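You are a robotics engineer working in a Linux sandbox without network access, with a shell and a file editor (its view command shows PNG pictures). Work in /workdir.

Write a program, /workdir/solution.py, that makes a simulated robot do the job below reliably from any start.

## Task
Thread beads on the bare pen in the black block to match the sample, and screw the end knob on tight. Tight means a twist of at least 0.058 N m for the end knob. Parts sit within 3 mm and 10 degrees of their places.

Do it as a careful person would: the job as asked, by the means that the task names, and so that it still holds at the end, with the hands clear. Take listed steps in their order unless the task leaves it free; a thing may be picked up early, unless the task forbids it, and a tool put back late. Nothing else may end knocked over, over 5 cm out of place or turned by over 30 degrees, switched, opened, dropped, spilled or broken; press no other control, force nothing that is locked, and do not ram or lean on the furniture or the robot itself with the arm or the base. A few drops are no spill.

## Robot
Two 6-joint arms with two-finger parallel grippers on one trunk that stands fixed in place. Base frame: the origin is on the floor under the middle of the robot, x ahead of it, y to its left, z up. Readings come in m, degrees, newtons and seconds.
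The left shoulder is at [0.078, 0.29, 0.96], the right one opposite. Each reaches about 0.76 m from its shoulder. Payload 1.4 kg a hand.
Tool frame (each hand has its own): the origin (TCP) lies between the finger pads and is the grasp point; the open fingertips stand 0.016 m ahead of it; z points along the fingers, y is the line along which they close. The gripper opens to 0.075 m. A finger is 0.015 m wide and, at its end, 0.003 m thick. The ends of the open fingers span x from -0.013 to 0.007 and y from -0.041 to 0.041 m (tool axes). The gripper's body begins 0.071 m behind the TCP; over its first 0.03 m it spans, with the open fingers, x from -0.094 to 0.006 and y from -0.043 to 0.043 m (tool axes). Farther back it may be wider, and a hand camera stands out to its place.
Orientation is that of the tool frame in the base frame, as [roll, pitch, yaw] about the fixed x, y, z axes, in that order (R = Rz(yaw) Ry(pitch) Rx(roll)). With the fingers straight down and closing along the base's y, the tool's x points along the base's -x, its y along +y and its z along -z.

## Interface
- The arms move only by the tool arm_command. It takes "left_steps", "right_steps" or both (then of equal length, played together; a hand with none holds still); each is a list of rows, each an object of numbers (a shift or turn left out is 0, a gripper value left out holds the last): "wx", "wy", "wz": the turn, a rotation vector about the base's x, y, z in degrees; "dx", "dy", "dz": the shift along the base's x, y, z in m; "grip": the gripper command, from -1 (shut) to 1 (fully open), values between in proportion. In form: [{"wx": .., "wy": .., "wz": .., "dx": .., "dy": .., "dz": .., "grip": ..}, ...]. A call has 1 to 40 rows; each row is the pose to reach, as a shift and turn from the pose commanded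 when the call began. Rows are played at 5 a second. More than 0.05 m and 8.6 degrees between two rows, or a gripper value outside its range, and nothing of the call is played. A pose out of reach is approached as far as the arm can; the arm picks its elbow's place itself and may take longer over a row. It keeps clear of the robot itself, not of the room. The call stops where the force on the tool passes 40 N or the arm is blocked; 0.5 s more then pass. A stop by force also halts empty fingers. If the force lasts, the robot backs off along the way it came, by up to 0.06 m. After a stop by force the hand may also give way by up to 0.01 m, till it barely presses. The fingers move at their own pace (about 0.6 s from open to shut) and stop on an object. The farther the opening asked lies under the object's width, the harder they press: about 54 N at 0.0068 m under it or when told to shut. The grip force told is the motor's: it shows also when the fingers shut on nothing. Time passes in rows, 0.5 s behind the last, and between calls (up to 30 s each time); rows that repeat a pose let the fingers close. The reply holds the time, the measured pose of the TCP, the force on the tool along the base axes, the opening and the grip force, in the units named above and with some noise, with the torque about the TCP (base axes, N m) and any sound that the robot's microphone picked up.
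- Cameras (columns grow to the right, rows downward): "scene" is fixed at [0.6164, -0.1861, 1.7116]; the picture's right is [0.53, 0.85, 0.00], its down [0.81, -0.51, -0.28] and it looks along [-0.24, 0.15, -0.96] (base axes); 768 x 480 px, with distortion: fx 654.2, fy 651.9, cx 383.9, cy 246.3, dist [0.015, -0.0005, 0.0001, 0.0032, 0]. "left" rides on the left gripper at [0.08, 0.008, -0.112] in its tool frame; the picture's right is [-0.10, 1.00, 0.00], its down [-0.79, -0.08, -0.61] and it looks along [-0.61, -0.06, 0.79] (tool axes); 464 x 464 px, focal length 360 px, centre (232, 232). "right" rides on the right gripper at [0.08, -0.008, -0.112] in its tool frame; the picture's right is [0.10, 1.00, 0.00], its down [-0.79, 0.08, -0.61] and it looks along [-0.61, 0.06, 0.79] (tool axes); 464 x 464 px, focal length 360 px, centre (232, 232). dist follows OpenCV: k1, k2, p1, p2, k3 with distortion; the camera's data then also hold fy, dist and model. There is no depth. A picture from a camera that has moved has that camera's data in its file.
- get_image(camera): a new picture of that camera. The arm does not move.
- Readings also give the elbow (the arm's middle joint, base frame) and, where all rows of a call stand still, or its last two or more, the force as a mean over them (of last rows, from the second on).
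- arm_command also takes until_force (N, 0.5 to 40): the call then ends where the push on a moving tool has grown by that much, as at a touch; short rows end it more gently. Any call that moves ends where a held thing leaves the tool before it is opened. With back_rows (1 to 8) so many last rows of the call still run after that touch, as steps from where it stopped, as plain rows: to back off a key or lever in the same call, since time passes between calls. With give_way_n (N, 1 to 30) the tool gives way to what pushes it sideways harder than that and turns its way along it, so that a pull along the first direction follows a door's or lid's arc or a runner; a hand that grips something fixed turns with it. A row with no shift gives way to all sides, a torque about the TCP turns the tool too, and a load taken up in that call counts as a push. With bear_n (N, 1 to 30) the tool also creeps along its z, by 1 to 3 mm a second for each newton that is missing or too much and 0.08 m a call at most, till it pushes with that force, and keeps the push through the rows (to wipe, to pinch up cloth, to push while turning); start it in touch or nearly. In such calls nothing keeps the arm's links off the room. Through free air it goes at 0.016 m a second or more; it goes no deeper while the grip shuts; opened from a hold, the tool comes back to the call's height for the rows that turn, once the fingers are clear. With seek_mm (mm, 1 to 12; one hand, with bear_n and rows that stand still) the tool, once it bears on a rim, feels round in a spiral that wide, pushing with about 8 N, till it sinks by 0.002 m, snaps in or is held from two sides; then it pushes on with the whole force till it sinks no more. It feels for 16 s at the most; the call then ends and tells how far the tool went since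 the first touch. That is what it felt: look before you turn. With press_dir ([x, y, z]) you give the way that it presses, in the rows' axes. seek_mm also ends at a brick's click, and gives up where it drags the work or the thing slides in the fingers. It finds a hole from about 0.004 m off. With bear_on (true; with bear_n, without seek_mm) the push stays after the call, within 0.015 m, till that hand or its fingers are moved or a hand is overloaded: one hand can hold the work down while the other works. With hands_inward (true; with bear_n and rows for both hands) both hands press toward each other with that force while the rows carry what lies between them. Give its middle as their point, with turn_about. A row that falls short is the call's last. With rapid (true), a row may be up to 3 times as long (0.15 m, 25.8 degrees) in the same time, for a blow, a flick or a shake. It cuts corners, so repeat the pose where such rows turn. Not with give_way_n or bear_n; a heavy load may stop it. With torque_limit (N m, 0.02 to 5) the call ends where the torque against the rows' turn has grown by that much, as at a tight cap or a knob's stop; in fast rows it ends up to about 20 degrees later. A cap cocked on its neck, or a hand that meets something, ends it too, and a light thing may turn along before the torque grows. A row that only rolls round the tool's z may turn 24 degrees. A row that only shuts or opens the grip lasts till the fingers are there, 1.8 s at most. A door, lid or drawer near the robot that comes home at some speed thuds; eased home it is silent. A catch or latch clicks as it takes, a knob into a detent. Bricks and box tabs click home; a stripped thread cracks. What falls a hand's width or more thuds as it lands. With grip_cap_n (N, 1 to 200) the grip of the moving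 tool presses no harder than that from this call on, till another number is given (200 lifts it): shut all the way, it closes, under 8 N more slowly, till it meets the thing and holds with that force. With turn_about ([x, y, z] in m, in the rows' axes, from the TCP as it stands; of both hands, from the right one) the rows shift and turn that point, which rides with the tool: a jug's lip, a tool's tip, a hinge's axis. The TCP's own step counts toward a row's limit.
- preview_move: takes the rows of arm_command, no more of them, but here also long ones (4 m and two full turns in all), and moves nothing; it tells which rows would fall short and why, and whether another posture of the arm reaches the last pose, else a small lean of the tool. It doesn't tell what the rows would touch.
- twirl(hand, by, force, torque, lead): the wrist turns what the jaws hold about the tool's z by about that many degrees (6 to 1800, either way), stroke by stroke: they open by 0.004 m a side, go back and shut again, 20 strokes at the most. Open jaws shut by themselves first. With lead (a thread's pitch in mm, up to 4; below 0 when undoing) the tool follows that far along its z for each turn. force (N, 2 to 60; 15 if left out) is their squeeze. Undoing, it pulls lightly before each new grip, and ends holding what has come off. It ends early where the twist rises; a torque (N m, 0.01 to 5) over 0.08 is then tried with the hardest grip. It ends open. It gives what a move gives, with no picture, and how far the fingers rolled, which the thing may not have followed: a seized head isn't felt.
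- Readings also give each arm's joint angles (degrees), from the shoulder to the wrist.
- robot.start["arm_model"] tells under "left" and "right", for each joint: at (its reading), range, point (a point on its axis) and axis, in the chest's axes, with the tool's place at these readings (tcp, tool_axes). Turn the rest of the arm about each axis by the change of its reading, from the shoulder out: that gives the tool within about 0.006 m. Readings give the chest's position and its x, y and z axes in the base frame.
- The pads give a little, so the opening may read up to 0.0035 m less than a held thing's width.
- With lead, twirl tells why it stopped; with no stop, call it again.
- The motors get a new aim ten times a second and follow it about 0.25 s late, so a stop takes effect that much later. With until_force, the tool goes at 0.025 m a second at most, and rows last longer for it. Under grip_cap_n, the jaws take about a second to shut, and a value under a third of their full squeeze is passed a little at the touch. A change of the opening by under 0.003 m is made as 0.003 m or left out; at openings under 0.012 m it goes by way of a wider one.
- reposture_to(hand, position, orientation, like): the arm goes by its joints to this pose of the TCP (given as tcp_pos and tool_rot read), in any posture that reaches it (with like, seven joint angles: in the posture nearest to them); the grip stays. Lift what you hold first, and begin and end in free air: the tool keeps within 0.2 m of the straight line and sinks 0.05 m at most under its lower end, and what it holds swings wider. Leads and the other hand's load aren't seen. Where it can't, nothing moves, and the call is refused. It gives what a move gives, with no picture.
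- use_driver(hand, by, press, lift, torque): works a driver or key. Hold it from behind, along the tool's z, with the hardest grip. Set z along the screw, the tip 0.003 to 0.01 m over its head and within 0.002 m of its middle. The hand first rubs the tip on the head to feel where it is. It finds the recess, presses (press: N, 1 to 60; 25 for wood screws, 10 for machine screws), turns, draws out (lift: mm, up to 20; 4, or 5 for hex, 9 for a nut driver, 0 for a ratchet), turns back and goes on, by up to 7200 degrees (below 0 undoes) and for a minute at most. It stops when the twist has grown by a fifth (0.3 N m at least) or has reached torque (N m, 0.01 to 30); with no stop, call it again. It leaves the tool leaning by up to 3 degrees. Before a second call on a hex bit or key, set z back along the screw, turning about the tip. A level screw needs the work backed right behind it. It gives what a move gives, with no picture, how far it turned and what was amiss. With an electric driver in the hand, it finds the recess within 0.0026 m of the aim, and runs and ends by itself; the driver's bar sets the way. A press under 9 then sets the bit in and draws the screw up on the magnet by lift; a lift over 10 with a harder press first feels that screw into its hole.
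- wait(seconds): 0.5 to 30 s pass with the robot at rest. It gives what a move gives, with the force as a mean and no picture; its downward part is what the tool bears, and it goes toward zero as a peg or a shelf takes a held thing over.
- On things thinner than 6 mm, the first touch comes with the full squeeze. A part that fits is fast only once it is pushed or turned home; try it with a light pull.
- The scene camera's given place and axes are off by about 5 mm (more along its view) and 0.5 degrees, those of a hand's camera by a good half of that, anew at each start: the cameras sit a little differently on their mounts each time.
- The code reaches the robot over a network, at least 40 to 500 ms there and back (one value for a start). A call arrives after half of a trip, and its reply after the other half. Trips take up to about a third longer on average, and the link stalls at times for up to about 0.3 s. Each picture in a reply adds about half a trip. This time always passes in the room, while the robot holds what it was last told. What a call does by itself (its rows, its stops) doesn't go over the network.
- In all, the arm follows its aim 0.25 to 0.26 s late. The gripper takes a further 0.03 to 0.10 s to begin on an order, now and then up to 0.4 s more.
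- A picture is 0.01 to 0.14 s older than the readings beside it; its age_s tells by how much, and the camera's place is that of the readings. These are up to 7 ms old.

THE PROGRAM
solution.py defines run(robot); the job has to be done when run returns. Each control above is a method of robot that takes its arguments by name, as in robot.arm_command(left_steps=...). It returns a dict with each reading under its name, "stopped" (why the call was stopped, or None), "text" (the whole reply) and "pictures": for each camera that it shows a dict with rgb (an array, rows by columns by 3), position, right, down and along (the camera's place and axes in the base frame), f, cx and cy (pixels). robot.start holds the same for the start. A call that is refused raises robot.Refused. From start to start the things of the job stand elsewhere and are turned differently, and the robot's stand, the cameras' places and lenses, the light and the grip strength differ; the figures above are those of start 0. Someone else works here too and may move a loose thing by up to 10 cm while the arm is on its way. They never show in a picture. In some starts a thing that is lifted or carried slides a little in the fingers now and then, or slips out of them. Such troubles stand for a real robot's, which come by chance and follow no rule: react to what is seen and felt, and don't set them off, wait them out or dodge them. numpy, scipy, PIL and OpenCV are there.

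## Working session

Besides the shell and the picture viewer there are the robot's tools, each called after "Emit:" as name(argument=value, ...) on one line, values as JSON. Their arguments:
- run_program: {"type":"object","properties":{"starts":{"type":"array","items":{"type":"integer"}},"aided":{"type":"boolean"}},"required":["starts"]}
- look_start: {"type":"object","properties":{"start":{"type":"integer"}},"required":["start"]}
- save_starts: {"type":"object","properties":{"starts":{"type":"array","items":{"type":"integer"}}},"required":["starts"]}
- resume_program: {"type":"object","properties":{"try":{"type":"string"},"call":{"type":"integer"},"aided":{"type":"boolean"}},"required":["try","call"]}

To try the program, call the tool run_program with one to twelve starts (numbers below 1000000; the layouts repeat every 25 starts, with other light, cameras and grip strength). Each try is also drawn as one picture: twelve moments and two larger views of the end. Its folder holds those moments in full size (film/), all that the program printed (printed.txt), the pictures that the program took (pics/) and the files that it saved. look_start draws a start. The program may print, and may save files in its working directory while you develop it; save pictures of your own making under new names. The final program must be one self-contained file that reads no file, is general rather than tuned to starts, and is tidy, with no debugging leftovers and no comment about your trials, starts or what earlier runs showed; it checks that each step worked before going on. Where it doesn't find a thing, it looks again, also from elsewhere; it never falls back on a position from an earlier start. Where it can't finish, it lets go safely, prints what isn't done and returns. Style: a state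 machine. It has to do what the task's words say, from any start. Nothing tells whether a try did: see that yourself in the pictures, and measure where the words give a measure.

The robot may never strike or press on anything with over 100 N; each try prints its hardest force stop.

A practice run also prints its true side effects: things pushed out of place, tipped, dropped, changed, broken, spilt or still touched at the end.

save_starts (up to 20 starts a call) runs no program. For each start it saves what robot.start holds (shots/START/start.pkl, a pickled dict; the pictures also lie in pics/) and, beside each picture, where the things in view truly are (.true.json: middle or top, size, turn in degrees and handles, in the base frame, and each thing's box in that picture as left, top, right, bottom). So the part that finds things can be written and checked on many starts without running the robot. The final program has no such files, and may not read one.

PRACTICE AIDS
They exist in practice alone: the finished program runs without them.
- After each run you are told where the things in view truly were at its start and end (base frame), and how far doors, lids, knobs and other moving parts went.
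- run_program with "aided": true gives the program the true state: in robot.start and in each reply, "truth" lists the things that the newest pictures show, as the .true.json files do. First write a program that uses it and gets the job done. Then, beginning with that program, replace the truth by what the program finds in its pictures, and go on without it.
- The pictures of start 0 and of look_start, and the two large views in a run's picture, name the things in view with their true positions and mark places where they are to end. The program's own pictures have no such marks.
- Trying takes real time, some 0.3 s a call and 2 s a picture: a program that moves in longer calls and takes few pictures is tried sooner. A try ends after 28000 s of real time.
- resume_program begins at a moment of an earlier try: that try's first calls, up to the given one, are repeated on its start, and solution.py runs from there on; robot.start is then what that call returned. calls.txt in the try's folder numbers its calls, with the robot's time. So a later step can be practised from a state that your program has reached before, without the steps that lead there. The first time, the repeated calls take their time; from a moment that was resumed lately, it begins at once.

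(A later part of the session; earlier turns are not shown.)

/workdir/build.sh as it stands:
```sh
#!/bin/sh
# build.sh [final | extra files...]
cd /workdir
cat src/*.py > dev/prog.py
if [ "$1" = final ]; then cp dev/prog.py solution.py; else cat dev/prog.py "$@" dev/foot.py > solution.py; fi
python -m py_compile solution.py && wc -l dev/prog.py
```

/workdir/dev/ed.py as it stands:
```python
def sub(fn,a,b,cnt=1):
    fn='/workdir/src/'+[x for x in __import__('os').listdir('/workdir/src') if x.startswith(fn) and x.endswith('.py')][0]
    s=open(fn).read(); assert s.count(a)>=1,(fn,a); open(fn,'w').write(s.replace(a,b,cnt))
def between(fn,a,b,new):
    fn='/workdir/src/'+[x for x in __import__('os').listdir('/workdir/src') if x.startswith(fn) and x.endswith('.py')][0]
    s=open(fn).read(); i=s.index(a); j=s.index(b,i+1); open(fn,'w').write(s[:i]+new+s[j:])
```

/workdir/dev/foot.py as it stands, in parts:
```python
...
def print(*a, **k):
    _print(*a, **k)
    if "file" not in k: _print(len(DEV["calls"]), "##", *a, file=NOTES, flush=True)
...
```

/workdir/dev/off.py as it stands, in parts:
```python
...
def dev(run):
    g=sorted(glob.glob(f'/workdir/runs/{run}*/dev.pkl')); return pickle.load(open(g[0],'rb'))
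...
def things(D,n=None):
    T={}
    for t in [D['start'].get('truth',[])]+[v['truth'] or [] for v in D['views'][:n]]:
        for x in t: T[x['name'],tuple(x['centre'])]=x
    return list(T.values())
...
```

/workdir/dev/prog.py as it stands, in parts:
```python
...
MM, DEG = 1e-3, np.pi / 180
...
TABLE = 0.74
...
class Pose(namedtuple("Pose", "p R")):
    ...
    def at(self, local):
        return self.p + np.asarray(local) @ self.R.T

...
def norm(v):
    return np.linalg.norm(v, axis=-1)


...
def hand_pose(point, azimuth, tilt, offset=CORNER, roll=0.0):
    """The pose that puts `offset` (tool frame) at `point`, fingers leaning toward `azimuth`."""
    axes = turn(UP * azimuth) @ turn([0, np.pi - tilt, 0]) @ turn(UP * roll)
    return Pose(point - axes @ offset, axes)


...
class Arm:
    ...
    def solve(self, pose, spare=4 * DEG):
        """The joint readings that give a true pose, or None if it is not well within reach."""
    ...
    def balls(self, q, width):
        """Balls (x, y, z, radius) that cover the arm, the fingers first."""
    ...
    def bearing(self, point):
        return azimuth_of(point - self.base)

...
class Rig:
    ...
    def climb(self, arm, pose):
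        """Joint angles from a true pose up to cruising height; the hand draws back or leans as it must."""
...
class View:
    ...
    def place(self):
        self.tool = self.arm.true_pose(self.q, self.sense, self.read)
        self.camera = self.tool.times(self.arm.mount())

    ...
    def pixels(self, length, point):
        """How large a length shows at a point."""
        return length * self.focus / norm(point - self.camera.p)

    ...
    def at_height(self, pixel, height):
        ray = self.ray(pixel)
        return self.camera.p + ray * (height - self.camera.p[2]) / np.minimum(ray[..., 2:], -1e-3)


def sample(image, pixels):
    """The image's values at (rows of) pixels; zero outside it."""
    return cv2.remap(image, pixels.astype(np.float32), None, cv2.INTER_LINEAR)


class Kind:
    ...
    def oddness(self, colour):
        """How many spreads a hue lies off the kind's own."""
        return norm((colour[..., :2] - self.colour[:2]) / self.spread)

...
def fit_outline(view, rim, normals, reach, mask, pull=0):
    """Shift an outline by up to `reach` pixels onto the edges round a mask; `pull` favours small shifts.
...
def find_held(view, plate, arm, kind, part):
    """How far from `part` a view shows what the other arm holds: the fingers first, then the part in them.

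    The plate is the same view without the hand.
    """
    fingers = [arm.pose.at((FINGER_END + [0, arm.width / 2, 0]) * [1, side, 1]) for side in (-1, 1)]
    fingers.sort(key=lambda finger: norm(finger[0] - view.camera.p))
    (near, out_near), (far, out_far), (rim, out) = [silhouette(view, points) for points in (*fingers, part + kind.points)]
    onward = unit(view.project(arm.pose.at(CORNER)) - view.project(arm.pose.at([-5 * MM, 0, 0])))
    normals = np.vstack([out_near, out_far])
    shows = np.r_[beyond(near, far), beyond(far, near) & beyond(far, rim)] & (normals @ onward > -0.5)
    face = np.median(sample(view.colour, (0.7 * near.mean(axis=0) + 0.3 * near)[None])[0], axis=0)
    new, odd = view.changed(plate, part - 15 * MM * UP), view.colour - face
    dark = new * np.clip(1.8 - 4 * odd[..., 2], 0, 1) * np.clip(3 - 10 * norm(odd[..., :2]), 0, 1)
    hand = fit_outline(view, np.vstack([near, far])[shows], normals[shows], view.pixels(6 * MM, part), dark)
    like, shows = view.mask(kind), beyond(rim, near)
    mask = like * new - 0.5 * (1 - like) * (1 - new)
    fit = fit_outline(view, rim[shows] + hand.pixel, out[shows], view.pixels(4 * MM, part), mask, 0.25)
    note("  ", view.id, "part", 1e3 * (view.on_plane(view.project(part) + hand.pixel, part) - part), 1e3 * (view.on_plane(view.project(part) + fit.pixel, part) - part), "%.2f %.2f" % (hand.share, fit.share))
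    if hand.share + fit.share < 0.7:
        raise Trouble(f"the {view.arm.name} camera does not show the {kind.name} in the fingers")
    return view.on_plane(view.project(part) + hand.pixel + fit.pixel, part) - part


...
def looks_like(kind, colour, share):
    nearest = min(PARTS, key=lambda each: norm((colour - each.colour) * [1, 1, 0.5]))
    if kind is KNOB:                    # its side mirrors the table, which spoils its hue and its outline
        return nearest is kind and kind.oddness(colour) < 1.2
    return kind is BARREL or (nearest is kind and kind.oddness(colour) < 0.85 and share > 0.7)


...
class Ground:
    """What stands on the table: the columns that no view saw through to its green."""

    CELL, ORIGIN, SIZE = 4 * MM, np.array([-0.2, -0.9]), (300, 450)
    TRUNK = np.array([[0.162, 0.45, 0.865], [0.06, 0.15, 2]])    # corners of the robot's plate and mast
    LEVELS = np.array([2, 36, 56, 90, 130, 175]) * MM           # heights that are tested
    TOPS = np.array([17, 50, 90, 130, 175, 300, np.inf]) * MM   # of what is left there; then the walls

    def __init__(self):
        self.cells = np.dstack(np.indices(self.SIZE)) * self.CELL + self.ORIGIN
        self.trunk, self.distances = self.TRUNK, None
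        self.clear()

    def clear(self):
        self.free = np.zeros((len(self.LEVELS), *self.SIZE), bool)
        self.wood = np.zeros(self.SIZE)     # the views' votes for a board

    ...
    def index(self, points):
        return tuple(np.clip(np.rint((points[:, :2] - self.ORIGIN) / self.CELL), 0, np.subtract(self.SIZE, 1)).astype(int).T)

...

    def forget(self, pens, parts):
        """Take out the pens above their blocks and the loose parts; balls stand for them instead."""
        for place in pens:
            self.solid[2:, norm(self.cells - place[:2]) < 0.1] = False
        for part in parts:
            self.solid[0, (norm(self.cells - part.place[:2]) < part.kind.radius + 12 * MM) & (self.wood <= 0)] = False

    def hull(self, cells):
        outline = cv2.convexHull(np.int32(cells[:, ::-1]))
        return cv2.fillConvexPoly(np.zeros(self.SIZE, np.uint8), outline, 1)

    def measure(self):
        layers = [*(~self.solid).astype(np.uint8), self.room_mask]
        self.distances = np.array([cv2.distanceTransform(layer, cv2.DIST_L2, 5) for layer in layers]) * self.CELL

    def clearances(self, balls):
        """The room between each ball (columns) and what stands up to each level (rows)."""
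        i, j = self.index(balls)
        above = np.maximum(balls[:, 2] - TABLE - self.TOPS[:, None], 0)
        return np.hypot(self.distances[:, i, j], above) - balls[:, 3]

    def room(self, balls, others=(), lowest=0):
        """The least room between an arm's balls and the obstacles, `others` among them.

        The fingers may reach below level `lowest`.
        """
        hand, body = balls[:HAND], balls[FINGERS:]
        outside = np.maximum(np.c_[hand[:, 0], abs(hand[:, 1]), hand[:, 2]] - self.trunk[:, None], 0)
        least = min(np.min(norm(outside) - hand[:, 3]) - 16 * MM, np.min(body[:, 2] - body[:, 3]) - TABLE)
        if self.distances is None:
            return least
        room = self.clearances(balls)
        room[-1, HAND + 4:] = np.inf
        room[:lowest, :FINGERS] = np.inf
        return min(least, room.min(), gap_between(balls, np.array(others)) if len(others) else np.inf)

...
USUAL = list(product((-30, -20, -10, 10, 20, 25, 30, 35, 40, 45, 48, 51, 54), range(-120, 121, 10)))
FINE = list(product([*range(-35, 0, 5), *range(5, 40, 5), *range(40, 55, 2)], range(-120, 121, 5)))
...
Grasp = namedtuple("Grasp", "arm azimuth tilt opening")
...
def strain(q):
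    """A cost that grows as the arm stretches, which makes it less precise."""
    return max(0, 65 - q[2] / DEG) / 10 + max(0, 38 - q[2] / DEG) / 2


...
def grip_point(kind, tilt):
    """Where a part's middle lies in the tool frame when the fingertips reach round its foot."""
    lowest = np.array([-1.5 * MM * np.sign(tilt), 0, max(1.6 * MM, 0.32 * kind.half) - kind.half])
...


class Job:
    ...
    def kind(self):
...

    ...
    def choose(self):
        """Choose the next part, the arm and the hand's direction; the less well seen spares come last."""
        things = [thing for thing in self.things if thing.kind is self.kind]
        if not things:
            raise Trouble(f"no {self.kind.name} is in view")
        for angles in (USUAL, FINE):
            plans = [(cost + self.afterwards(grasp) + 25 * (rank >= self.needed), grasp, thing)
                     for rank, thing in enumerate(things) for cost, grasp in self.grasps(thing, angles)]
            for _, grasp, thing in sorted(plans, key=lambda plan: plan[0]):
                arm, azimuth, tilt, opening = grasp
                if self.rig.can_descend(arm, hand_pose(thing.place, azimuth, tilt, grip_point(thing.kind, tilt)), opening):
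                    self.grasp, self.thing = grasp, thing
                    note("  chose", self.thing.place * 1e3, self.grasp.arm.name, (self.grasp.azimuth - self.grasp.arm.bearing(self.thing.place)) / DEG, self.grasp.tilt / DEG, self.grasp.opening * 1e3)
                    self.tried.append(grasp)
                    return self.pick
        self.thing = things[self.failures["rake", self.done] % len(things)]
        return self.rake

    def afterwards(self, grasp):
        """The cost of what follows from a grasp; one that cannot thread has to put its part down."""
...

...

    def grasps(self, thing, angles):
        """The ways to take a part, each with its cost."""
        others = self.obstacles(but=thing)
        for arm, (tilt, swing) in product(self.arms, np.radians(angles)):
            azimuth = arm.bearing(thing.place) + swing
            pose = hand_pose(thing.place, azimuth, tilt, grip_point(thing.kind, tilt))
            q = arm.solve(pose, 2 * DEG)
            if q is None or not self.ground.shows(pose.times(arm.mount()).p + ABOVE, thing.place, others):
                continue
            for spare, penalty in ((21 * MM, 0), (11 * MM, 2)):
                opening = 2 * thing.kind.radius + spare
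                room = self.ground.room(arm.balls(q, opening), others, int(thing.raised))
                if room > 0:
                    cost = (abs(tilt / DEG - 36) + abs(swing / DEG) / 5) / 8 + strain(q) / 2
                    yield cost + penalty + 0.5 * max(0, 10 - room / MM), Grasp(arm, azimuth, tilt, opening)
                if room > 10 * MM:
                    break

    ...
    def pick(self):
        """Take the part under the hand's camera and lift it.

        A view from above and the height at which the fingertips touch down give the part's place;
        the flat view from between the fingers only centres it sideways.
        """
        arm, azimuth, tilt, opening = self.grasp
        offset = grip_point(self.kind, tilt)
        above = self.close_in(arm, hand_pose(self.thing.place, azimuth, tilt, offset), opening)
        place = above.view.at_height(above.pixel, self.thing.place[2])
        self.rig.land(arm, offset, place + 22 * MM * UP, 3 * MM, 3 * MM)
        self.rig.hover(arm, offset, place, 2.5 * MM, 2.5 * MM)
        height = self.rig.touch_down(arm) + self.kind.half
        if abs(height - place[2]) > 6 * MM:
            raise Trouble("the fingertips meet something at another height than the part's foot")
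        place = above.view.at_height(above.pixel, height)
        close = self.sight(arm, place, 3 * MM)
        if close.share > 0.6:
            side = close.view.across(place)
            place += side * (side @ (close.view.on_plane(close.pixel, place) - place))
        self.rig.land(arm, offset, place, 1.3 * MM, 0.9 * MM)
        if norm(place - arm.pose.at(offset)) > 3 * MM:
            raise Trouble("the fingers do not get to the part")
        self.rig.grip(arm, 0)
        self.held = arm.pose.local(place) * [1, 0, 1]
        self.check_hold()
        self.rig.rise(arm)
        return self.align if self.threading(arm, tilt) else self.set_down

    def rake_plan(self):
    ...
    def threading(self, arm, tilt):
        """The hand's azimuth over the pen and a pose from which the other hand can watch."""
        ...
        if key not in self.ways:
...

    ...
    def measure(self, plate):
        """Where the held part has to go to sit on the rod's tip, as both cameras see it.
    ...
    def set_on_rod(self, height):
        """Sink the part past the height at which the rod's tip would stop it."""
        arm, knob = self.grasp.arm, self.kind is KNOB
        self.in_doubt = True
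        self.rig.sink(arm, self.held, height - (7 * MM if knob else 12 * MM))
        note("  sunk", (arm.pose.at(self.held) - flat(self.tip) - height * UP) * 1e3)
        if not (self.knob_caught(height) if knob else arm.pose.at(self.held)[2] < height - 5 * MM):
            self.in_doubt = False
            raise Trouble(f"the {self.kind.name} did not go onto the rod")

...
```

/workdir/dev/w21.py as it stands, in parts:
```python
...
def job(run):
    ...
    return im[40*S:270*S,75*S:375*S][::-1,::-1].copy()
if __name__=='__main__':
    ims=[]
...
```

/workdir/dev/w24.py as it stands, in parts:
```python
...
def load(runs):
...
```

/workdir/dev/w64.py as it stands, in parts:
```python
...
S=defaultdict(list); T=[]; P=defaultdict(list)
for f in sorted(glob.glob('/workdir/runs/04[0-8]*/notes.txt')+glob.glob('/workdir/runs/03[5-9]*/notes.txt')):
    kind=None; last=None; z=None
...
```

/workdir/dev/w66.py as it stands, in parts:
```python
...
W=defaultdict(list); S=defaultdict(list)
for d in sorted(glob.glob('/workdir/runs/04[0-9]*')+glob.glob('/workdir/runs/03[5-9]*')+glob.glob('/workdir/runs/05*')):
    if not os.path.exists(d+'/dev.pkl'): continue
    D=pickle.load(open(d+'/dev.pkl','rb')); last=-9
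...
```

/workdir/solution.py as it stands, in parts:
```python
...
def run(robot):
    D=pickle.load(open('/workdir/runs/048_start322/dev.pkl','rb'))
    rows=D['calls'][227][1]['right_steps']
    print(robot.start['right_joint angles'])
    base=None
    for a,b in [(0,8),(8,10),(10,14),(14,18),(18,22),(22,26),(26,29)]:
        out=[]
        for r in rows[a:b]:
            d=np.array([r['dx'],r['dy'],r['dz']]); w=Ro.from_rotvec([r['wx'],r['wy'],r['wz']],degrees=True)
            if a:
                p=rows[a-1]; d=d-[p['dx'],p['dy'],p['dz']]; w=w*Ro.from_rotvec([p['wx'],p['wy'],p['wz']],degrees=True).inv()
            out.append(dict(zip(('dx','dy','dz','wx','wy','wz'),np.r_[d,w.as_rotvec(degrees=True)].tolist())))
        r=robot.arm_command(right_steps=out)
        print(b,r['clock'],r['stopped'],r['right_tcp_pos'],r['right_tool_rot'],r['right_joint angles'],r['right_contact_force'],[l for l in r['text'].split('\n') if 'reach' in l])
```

View /workdir/dev/a.png

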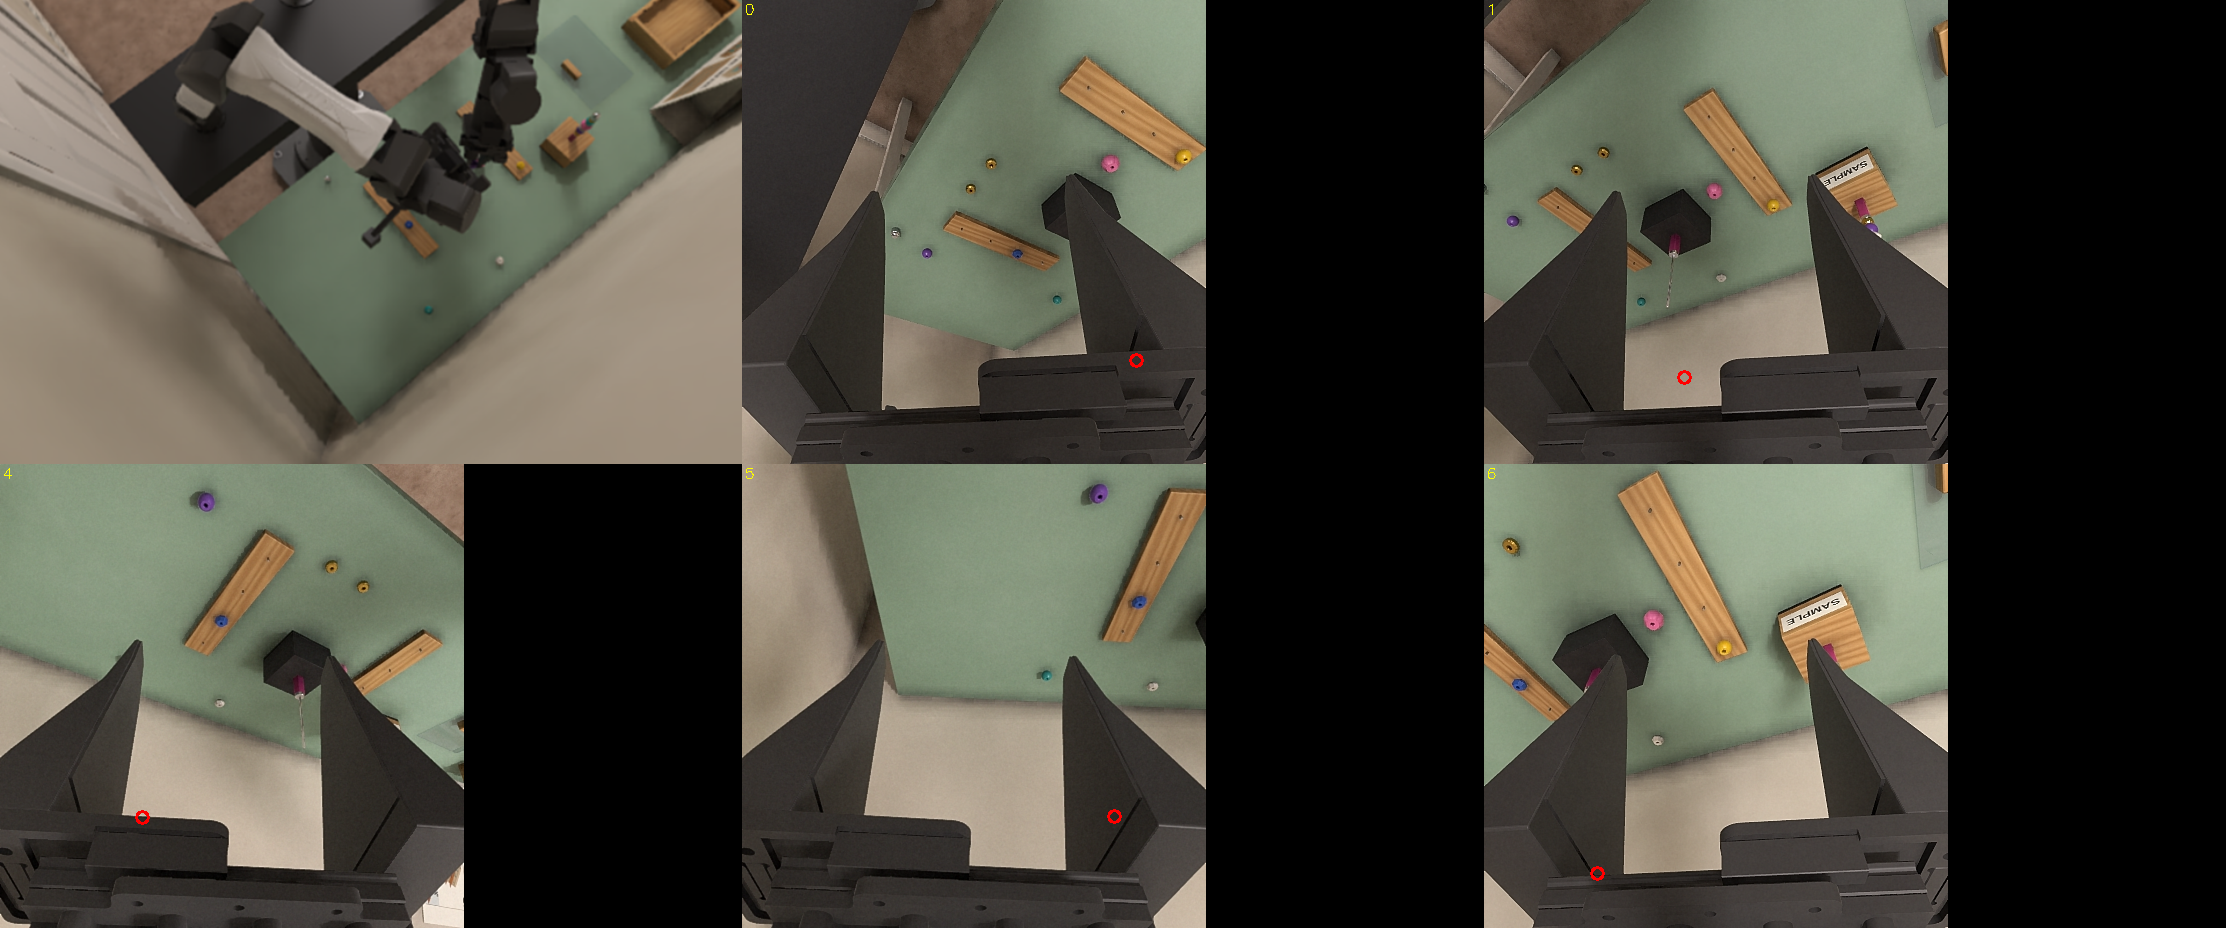

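```bash
cd /workdir/dev && python3 - <<'E'
from w21 import *
D,j=job('048_start322'); g=j.ground; a=j.arms[1]
for y in (-0.3,-0.12,0.1,0.3): 
    jj=g.index(np.array([[0,y,0]]))[1][0]; print(y, g.cells[np.flatnonzero(g.room_mask[:,jj]).max(),jj])
P=np.array([655.8,-121.3,747])*MM
for sw in (10,-10,-15,-30):
    pose=hand_pose(P,a.bearing(P)+sw*DEG,45*DEG,grip_point(BEADS[4],45*DEG))
    print(sw,[round(g.clearances(a.balls(q,0.0378))[-1,:HAND].min()*1e3) for q in j.rig.climb(a,pose)], a.balls(a.solve(pose,0),0.0378)[:FINGERS,[0,3]].sum(1).max())
for q in ([14.9, 59.3, 26.3, 49.5, 81.3, -7.7],[14.9, 54.7, 39.4, 39.5, 81.4, -7.9],[14.9, 52.2, 47.2, 31.4, 81.5, -8.0],[15.0, 49.6, 56.0, 20.2, 81.8, -8.2]):
    b=a.balls(np.radians(q),0.0378)[:FINGERS]; k=(b[:,0]+b[:,3]).argmax(); print(b[k]*1e3,(b[k,0]+b[k,3])*1e3)
E
```

```text
-0.3 [ 0.68 -0.3 ]
-0.12 [ 0.68 -0.12]
0.1 [0.68 0.1 ]
0.3 [0.68 0.3 ]
10 [14, 14, 14, 14, 14, 14, 14, 14, 14, 14, 14, 14] 0.6706546721905736
-10 [22, 22, 22, 22, 22, 22, 22, 22, 22, 22, 22, 22] 0.6642802675570137
-15 [26, 26, 26, 26, 26, 26, 26, 26, 26, 26, 26, 30] 0.6625310796780733
-30 [22, 22, 22, 22, 22, 22, 22, 22, 22, 26, 34, 38] 0.6665002352313277
[ 667.52 -135.45  965.41    2.  ] 669.5249100726618
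[ 670.21 -135.16  951.06    2.  ] 672.2107987315908
[ 675.69 -134.08  945.25    2.  ] 677.6859407516944
[ 684.57 -131.62  942.9     2.  ] 686.571489121597
```

```bash
cd /workdir/dev && cat > w67.py <<'E'
from w21 import *
import os
from multiprocessing import Pool
def one(run):
    D,j=job(run); j.rig.robot=None
    g=j.ground
    out=[(int(g.distances[-1][g.index(t.place[None])][0]*1e3),t.kind.name) for t in j.things]
    pickle.dump(j,open(f'/workdir/dev/jobs/{run}.pkl','wb'))
    return run,int(run.split('start')[1])%25,sorted(out)[:2]
if __name__=='__main__':
    os.makedirs('jobs',exist_ok=True)
    runs=[d.split('/')[-1] for d in sorted(glob.glob('/workdir/runs/04[0-8]*')+glob.glob('/workdir/runs/03[5-9]*')) if os.path.exists(d+'/dev.pkl') and os.path.getsize(d+'/dev.pkl')>8e6]
    best={}
    for r in runs: best[int(r.split('start')[1])%25]=r
    print(len(best),os.cpu_count())
    with Pool(4) as p:
        for x in p.imap(one,[best[k] for k in sorted(best)]): print(x)
E
time python3 w67.py; du -sh jobs
```

```text
25 2
('039_start125', 0, [(80, 'gold'), (188, 'yellow')])
('045_start201', 1, [(64, 'knob'), (144, 'pink')])
('048_start327', 2, [(92, 'gold'), (188, 'yellow')])
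('039_start128', 3, [(173, 'purple'), (187, 'yellow')])
('045_start204', 4, [(140, 'knob'), (192, 'yellow')])
('045_start205', 5, [(128, 'white'), (176, 'teal')])
('045_start206', 6, [(188, 'yellow'), (200, 'gold')])
('045_start232', 7, [(184, 'gold'), (200, 'pink')])
('043_start133', 8, [(170, 'teal'), (187, 'yellow')])
('045_start209', 9, [(128, 'pink'), (188, 'yellow')])
('048_start335', 10, [(184, 'yellow'), (240, 'blue')])
('045_start211', 11, [(116, 'gold'), (120, 'pink')])
('048_start312', 12, [(145, 'pink'), (187, 'yellow')])
('039_start138', 13, [(0, 'knob'), (124, 'pink')])
('045_start239', 14, [(76, 'white'), (184, 'yellow')])
('048_start315', 15, [(148, 'gold'), (151, 'purple')])
('048_start316', 16, [(145, 'teal'), (148, 'pink')])
('048_start317', 17, [(148, 'gold'), (176, 'purple')])
('048_start318', 18, [(192, 'yellow'), (244, 'blue')])
('048_start319', 19, [(52, 'purple'), (116, 'gold')])
('043_start145', 20, [(160, 'knob'), (164, 'blue')])
('043_start146', 21, [(148, 'white'), (188, 'yellow')])
('048_start322', 22, [(72, 'white'), (84, 'teal')])
('048_start323', 23, [(88, 'knob'), (188, 'yellow')])
('048_start324', 24, [(137, 'white'), (184, 'yellow')])
223M	jobs
real	1m52.103s
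user	3m37.131s
sys	0m1.717s
```

```bash
cd /workdir/dev && cat ed.py | head -30; cat w60.py; cat w58.py; python3 w58.py 048_start335 gold 26; python3 - <<'E'
from w21 import *
j=pickle.load(open('jobs/039_start138.pkl','rb')); print([(t.kind.name,t.place*1e3) for t in j.things])
D=dev('039_start138'); print([(t['name'],t['centre']) for t in things(D,26)])
E
```

```text
def sub(fn,a,b,cnt=1):
    fn='/workdir/src/'+[x for x in __import__('os').listdir('/workdir/src') if x.startswith(fn) and x.endswith('.py')][0]
    s=open(fn).read(); assert s.count(a)>=1,(fn,a); open(fn,'w').write(s.replace(a,b,cnt))
def between(fn,a,b,new):
    fn='/workdir/src/'+[x for x in __import__('os').listdir('/workdir/src') if x.startswith(fn) and x.endswith('.py')][0]
    s=open(fn).read(); i=s.index(a); j=s.index(b,i+1); open(fn,'w').write(s[:i]+new+s[j:])
from off import *
from multiprocessing import Pool
prog.note = lambda *a: None
def one(run):
    D = dev(run); A = arms_of(D); out = []
    for n, a in A.items():
        v = [v for v in D['views'] if v['arm'] == n][-1]; a.errors, a.tips = v['errors'], v['tips']
    groups = []; last = None
    for i, v in enumerate(D['views']):
        tag = 'survey' if 'survey' in v['tag'] else 'search' if 'search' in v['tag'] else None
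        if tag and (tag != last or v['call'] - D['views'][i - 1]['call'] > 8 and tag == 'search'): groups.append([])
        if tag: groups[-1].append(i)
        last = tag
    for g in groups:
        V = []
        for i in g:
            A[D['views'][i]['arm']].table_colour = D['views'][i]['table']; V.append(view_of(D, i, A, 0))
        T = {(t['name'], tuple(np.round(t['centre'], 2))): np.array(t['centre']) for v in V for t in v.truth if ('bead' in t['name'] or 'knob' in t['name']) and t['centre'][2] < 0.765 and 'case' not in t['name']}
        S = [t for t in take_stock(V) if t.kind in PARTS]
        miss = [(k[0][:6], (p * 1e3).round()) for k, p in T.items() if not any(t.kind.name in k[0] and norm(t.place - p) < 0.02 for t in S) and 'blue' not in k[0] and 'yellow' not in k[0]]
        false = [(t.kind.name, (t.place * 1e3).round(), len(t.sightings)) for t in S if not any(t.kind.name in k[0] and norm(t.place - p) < 0.02 for k, p in T.items()) and t.kind.name not in ('blue', 'yellow') and norm(t.place[:2] - [0.5, 0]) < 0.5]
        out.append((run, g[0], len(g), miss, false))
    return out
if __name__ == '__main__':
    runs = [f.split('/')[-1] for r in sys.argv[1:] for f in sorted(glob.glob(f'/workdir/runs/{r}*'))]
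    R = sum(Pool(2).map(one, runs), []); print(len(R))
    for r in R:
        if r[3] or r[4]: print(*r)
from off import *
prog.note = lambda *a: None
run, name = sys.argv[1], sys.argv[2]
D = dev(run); A = arms_of(D); ims = []
for n, a in A.items():
    v = [v for v in D['views'] if v['arm'] == n][-1]; a.errors, a.tips = v['errors'], v['tips']
kind = [k for k in PARTS if k.name == name][0]
for i, v in enumerate(D['views']):
    if not ('survey' in v['tag'] or 'search' in v['tag']) or i >= int(sys.argv[3]): continue
    A[v['arm']].table_colour = v['table']; V = view_of(D, i, A, 0)
    T = [t for t in V.truth if name in t['name'] and t['centre'][2] < 0.77 and 'box' in t]
    if not T and i == 0: print(V.truth[0].keys())
    P = [np.array(t['centre']) for t in V.truth if name in t['name'] and t['centre'][2] < 0.77]
    for p in P:
        px = V.project(p); S = [s for s in spot([V], kind) if norm(s.pixel - px) < 14]
        print(i, v['tag'][-2][:6], p * 1e3, px, [(round(s.share, 2), s.colour, round(float(kind.oddness(s.colour)), 2)) for s in S])
        x, y = np.clip(px.astype(int), 20, 443); c = V.rgb[y - 20:y + 20, x - 20:x + 20]
        ims.append(cv2.putText(cv2.resize(c, (120, 120), interpolation=cv2.INTER_CUBIC), str(i), (2, 12), 0, 0.45, (255, 0, 0)))
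ims = ims[:48]; ims += [ims[0] * 0] * (-len(ims) % 12)
cv2.imwrite('o50.png', cv2.cvtColor(np.vstack([np.hstack(ims[i:i + 12]) for i in range(0, len(ims), 12)]), cv2.COLOR_RGB2BGR))
dict_keys(['name', 'centre', 'size', 'yaw', 'tilt', 'foot_top_z'])
0 run [734. -38. 744.] [418.81 249.25] []
0 run [661.   0. 744.] [415.96 224.95] []
1 run [734. -38. 744.] [245.17 267.97] []
1 run [661.   0. 744.] [245.99 245.87] []
2 run [734. -38. 744.] [ 44.01 230.98] [(np.float64(0.81), array([ 0.29, -0.47, -0.39], dtype=float32), 0.9)]
2 run [661.   0. 744.] [ 48.96 207.59] [(np.float64(0.92), array([ 0.34, -0.61, -0.28], dtype=float32), 0.42)]
3 run [734. -38. 744.] [  8.66 222.55] [(np.float64(0.58), array([ 0.27, -0.24, -0.3 ], dtype=float32), 1.59)]
3 run [661.   0. 744.] [ 54.74 222.47] [(np.float64(0.72), array([ 0.36, -0.55, -0.17], dtype=float32), 0.61)]
4 run [734. -38. 744.] [180.94 270.89] []
4 run [661.   0. 744.] [217.11 261.18] [(np.float64(0.7), array([ 0.3 , -0.46, -0.11], dtype=float32), 0.93)]
5 run [734. -38. 744.] [374.66 270.76] []
5 run [661.   0. 744.] [412.52 250.1 ] [(np.float64(0.69), array([ 0.33, -0.48, -0.21], dtype=float32), 0.82)]
6 survey [734. -38. 744.] [183.91 302.45] []
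6 survey [661.   0. 744.] [186.47 279.26] []
7 survey [734. -38. 744.] [224.75 235.32] []
7 survey [661.   0. 744.] [208.95 213.48] [(np.float64(1.0), array([ 0.33, -0.54, -0.29], dtype=float32), 0.63)]
8 survey [734. -38. 744.] [246.47 187.24] [(np.float64(1.0), array([ 0.35, -0.57, -0.24], dtype=float32), 0.55)]
8 survey [661.   0. 744.] [232.78 146.19] [(np.float64(0.66), array([ 0.33, -0.52, -0.25], dtype=float32), 0.69)]
9 survey [734. -38. 744.] [304.   326.88] []
9 survey [661.   0. 744.] [313.59 299.08] []
10 survey [734. -38. 744.] [366.48 152.42] [(np.float64(0.73), array([ 0.34, -0.53, -0.4 ], dtype=float32), 0.68)]
10 survey [661.   0. 744.] [348.72 128.06] [(np.float64(1.0), array([ 0.37, -0.66, -0.16], dtype=float32), 0.27)]
11 survey [734. -38. 744.] [297.77 164.14] [(np.float64(0.5), array([ 0.28, -0.32, -0.26], dtype=float32), 1.34)]
11 survey [661.   0. 744.] [312.26 118.7 ] [(np.float64(0.58), array([ 0.31, -0.51, -0.34], dtype=float32), 0.76)]
12 survey [661.   0. 744.] [369.42 206.45] []
13 survey [734. -38. 744.] [427.96 180.17] [(np.float64(0.75), array([ 0.27, -0.53, -0.36], dtype=float32), 0.75)]
13 survey [661.   0. 744.] [456.21 141.99] [(np.float64(0.48), array([ 0.31, -0.32, -0.51], dtype=float32), 1.32)]
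14 survey [661.   0. 744.] [624.49  65.68] []
15 survey [734. -38. 744.] [372.45 213.7 ] [(np.float64(0.64), array([ 0.26, -0.43, -0.39], dtype=float32), 1.06)]
15 survey [661.   0. 744.] [385.78 186.47] []
16 survey [734. -38. 744.] [262.87 321.14] []
16 survey [661.   0. 744.] [299.07 306.63] []
17 survey [734. -38. 744.] [260.14 257.32] []
17 survey [661.   0. 744.] [302.56 247.02] []
18 survey [734. -38. 744.] [210.34 204.09] [(np.float64(0.55), array([ 0.31, -0.53, -0.15], dtype=float32), 0.68)]
18 survey [661.   0. 744.] [266.28 192.84] [(np.float64(0.66), array([ 0.34, -0.58, -0.24], dtype=float32), 0.52)]
19 survey [734. -38. 744.] [136.84 326.28] []
19 survey [661.   0. 744.] [173.52 310.8 ] []
20 survey [734. -38. 744.] [ 84.17 164.3 ] [(np.float64(0.56), array([ 0.24, -0.47, -0.22], dtype=float32), 0.97)]
20 survey [661.   0. 744.] [137.07 168.83] [(np.float64(0.62), array([ 0.29, -0.48, -0.22], dtype=float32), 0.88)]
21 survey [734. -38. 744.] [169.12 164.73] [(np.float64(0.59), array([ 0.31, -0.52, -0.22], dtype=float32), 0.74)]
21 survey [661.   0. 744.] [216.46 140.93] [(np.float64(0.58), array([ 0.35, -0.58, -0.28], dtype=float32), 0.51)]
22 survey [734. -38. 744.] [ 86.32 230.52] [(np.float64(0.69), array([ 0.29, -0.46, -0.13], dtype=float32), 0.92)]
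23 survey [734. -38. 744.] [ 83.01 169.05] [(np.float64(0.7), array([ 0.29, -0.5 , -0.25], dtype=float32), 0.81)]
24 survey [734. -38. 744.] [-182.48   68.77] []
25 survey [734. -38. 744.] [ 86.78 198.81] [(np.float64(0.72), array([ 0.3 , -0.51, -0.34], dtype=float32), 0.76)]
[('yellow', array([555.58,  90.93, 757.  ])), ('blue', array([ 504.22, -169.  ,  755.  ])), ('pink', array([ 621.19, -110.09,  748.5 ])), ('white', array([429.66, -34.14, 745.  ])), ('gold', array([460.02,  37.97, 744.  ])), ('purple', array([380.75, -73.39, 747.  ])), ('teal', array([388.2 ,  25.16, 747.  ])), ('gold', array([575.91,  -7.29, 744.  ])), ('knob', array([325.59, -60.57, 747.5 ])), ('knob', array([835.72, 113.11, 747.5 ]))]
[('gold spacer bead', [0.578, -0.008, 0.744]), ('purple round bead', [0.381, -0.073, 0.747]), ('white faceted bead', [0.43, -0.034, 0.745]), ('pink melon bead', [0.623, -0.112, 0.748]), ('teal round bead', [0.389, 0.025, 0.747]), ('gold spacer bead', [0.461, 0.037, 0.744]), ('end knob', [0.326, -0.06, 0.748]), ('bare pen', [0.511, -0.04, 0.822]), ('pin board', [0.479, -0.17, 0.747]), ('blue faceted bead', [0.505, -0.17, 0.755]), ('pen block', [0.511, -0.04, 0.764]), ('pin board', [0.479, 0.09, 0.747]), ('yellow round bead', [0.557, 0.09, 0.757]), ('sliding lid', [0.466, 0.362, 0.749]), ('sample stand', [0.64, 0.119, 0.823]), ('wooden bead case', [0.526, 0.58, 0.761]), ('case leaflet', [0.691, 0.6, 0.889])]
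```

View /workdir/dev/o50.png

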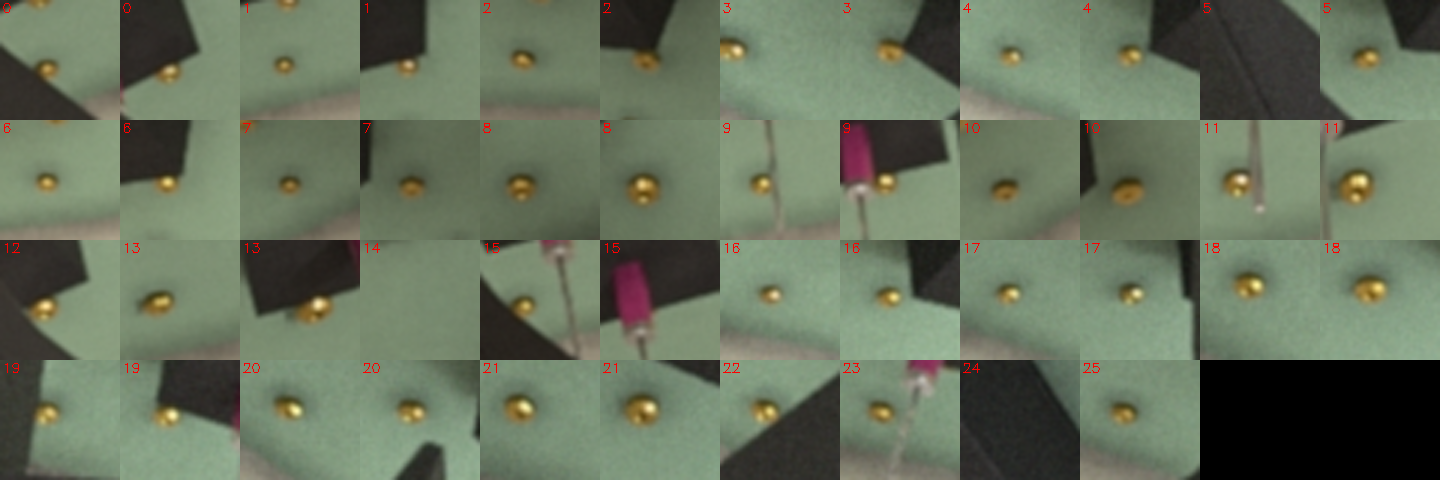

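```bash
cd /workdir/dev && cp -r ../src src_048 && (time python3 w60.py 048 045) 2>&1 | cut -c1-220; cat > e24.py <<'E'
from ed import *
sub('d',"kind.oddness(colour) < 0.85 and share > 0.7)","kind.oddness(colour) < 1 and share > 0.55)")
E
python3 e24.py; cd ..; ./build.sh; cd dev; python3 w60.py 048 045 | cut -c1-220
```

```text
44
048_start322 63 10 [('end kn', array([ 272., -188.,  748.]))] []
048_start335 0 26 [('gold s', array([734., -38., 744.])), ('gold s', array([661.,   0., 744.]))] []
048_start335 28 20 [('gold s', array([661.,   0., 744.]))] []
048_start335 83 10 [('gold s', array([734., -38., 744.]))] []
045_start232 0 26 [('gold s', array([652., -31., 744.]))] [('gold', array([562.,  97., 754.]), 6)]

real	1m23.443s
user	2m24.510s
sys	0m15.622s
1663 dev/prog.py
44
048_start322 63 10 [('end kn', array([ 272., -188.,  748.]))] []
045_start232 0 26 [] [('gold', array([562.,  97., 754.]), 6)]
```

```bash
cd /workdir/dev && cat > e25.py <<'E'
from ed import *
between('f','    def forget','    def hull','''    def forget(self, pens, parts):
        """Take out the pens above their blocks and the loose parts; balls stand for them instead."""
        boards = cv2.dilate(np.uint8(self.wood > 0), np.ones((3, 3))) > 0
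        for place in pens:
            self.solid[2:, norm(self.cells - place[:2]) < 0.1] = False
        for part in parts:
            self.solid[0, (norm(self.cells - part.place[:2]) < part.kind.radius + 12 * MM) & ~boards] = False

''')
between('f','    def measure','    def room(','''    def measure(self):
        """Work out each cell's distance from what stands up to each level; it is negative inside."""
        def reach(region):
            return np.maximum(cv2.distanceTransform(np.uint8(region), cv2.DIST_L2, 5) - 0.5, 0) * self.CELL

        self.distances = np.dstack([reach(~layer) - reach(layer) for layer in (*self.solid, self.room_mask == 0)])
        self.distances[..., -1] -= self.WALL_MARGIN

    def clearances(self, balls):
        """The room between each ball (columns) and what stands up to each level (rows)."""
        beside = sample(self.distances, (balls[None, :, 1::-1] - self.ORIGIN[::-1]) / self.CELL)[0].T
        above = balls[:, 2] - TABLE - self.TOPS[:, None]
        inside = np.minimum(np.maximum(beside, above), 0)
        return np.hypot(np.maximum(beside, 0), np.maximum(above, 0)) + inside - balls[:, 3]

''')
sub('f','''then the walls
''','''then the walls
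    WALL_MARGIN = 12 * MM                                       # a wall may stand short of the green's edge
''')
between('g','''        for angles in (USUAL, FINE):''','''            for _, grasp, thing in sorted(plans''','''        for choice, angles, least in ((things[:self.needed], USUAL, 3 * MM), (things, FINE, -6 * MM)):
            plans = [(cost + self.afterwards(grasp) + 60 * (rank >= self.needed), grasp, thing)
                     for rank, thing in enumerate(choice) for cost, grasp in self.grasps(thing, angles, least)]
''')
sub('g','''    def grasps(self, thing, angles):
        """The ways to take a part, each with its cost."""''','''    def grasps(self, thing, angles, least):
        """The ways to take a part that leave the hand at least so much room, each with its cost."""''')
between('g','''                if room > 0:
                    cost = (abs(tilt''','''                if room > 10 * MM''','''                if room > least:
                    cost = (abs(tilt / DEG - 36) + abs(swing / DEG) / 5) / 8 + strain(q) / 2 + penalty
                    yield cost + np.interp(room / MM, [-6, 3, 10], [35, 3.5, 0]), Grasp(arm, azimuth, tilt, opening)
''')
sub('g','''        place = above.view.at_height(above.pixel, height)
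''','''        if height < place[2] + 3 * MM:              # or else the hand rests on a neighbour's edge
            place = above.view.at_height(above.pixel, height)
''')
sub('g','''        return self.align if self.threading(arm, tilt) else self.set_down
''','''        askew = arm.width < 2 * self.kind.radius - 2.4 * MM and len(self.tried) < 4
        return self.align if self.threading(arm, tilt) and not askew else self.set_down
''')
sub('g','arm.pose.at(self.held)[2] < height - 5 * MM','arm.pose.at(self.held)[2] < height - 7.5 * MM')
sub('d','''    fit = fit_outline(view, rim[shows] + hand.pixel, out[shows], view.pixels(4 * MM, part), mask, 0.25)
''','''    fit, wide = [fit_outline(view, rim[shows] + hand.pixel, out[shows], view.pixels(reach, part), mask, 0.25)
                 for reach in (4 * MM, 10 * MM)]
    if wide.share > fit.share + 0.3:    # it has slid in the fingers
        fit = wide
''')
E
python3 e25.py; cd ..; ./build.sh; cd dev; ls w*.py | tail -30 | tr '\n' ' '; grep -l fits w*.py; cat w51.py | head -30
```

```text
1675 dev/prog.py
w43.py w44.py w45.py w46.py w47.py w48.py w49.py w5.py w50.py w51.py w52.py w53.py w54.py w55.py w56.py w57.py w58.py w59.py w6.py w60.py w61.py w62.py w63.py w64.py w65.py w66.py w67.py w7.py w8.py w9.py w14.py
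w16.py
w18.py
w22.py
w23.py
w24.py
w26.py
w28.py
w30.py
w51.py
w53.py
w54.py
w55.py
w66.py
from off import *
D = dev('043_start132'); A = arms_of(D); F = D['fits'][0]; print(F)
ims = []
for i in (F['plate'], F['view'], 45):
    V = view_of(D, i, A); tip = F['tip']; c = V.project(tip - 0.035 * UP)
    x0, y0 = int(c[0]) - 50, int(c[1]) - 80; im = cv2.resize(V.rgb[max(y0,0):y0 + 160, x0:x0 + 100], None, fx=5, fy=5, interpolation=cv2.INTER_CUBIC)
    for p, col in ((tip, (255, 0, 0)), (flat(tip) + COLLAR * UP, (255, 0, 0)), (tip + 0.0055 * V.across(tip), (0, 0, 255))):
        cv2.circle(im, tuple(((V.project(p) - [x0, max(y0,0)] + .5) * 5).astype(int).tolist()), 3, col, -1)
    ims.append(im)
cv2.imwrite('/workdir/dev/o50.png', cv2.cvtColor(np.hstack(ims), cv2.COLOR_RGB2BGR))
```

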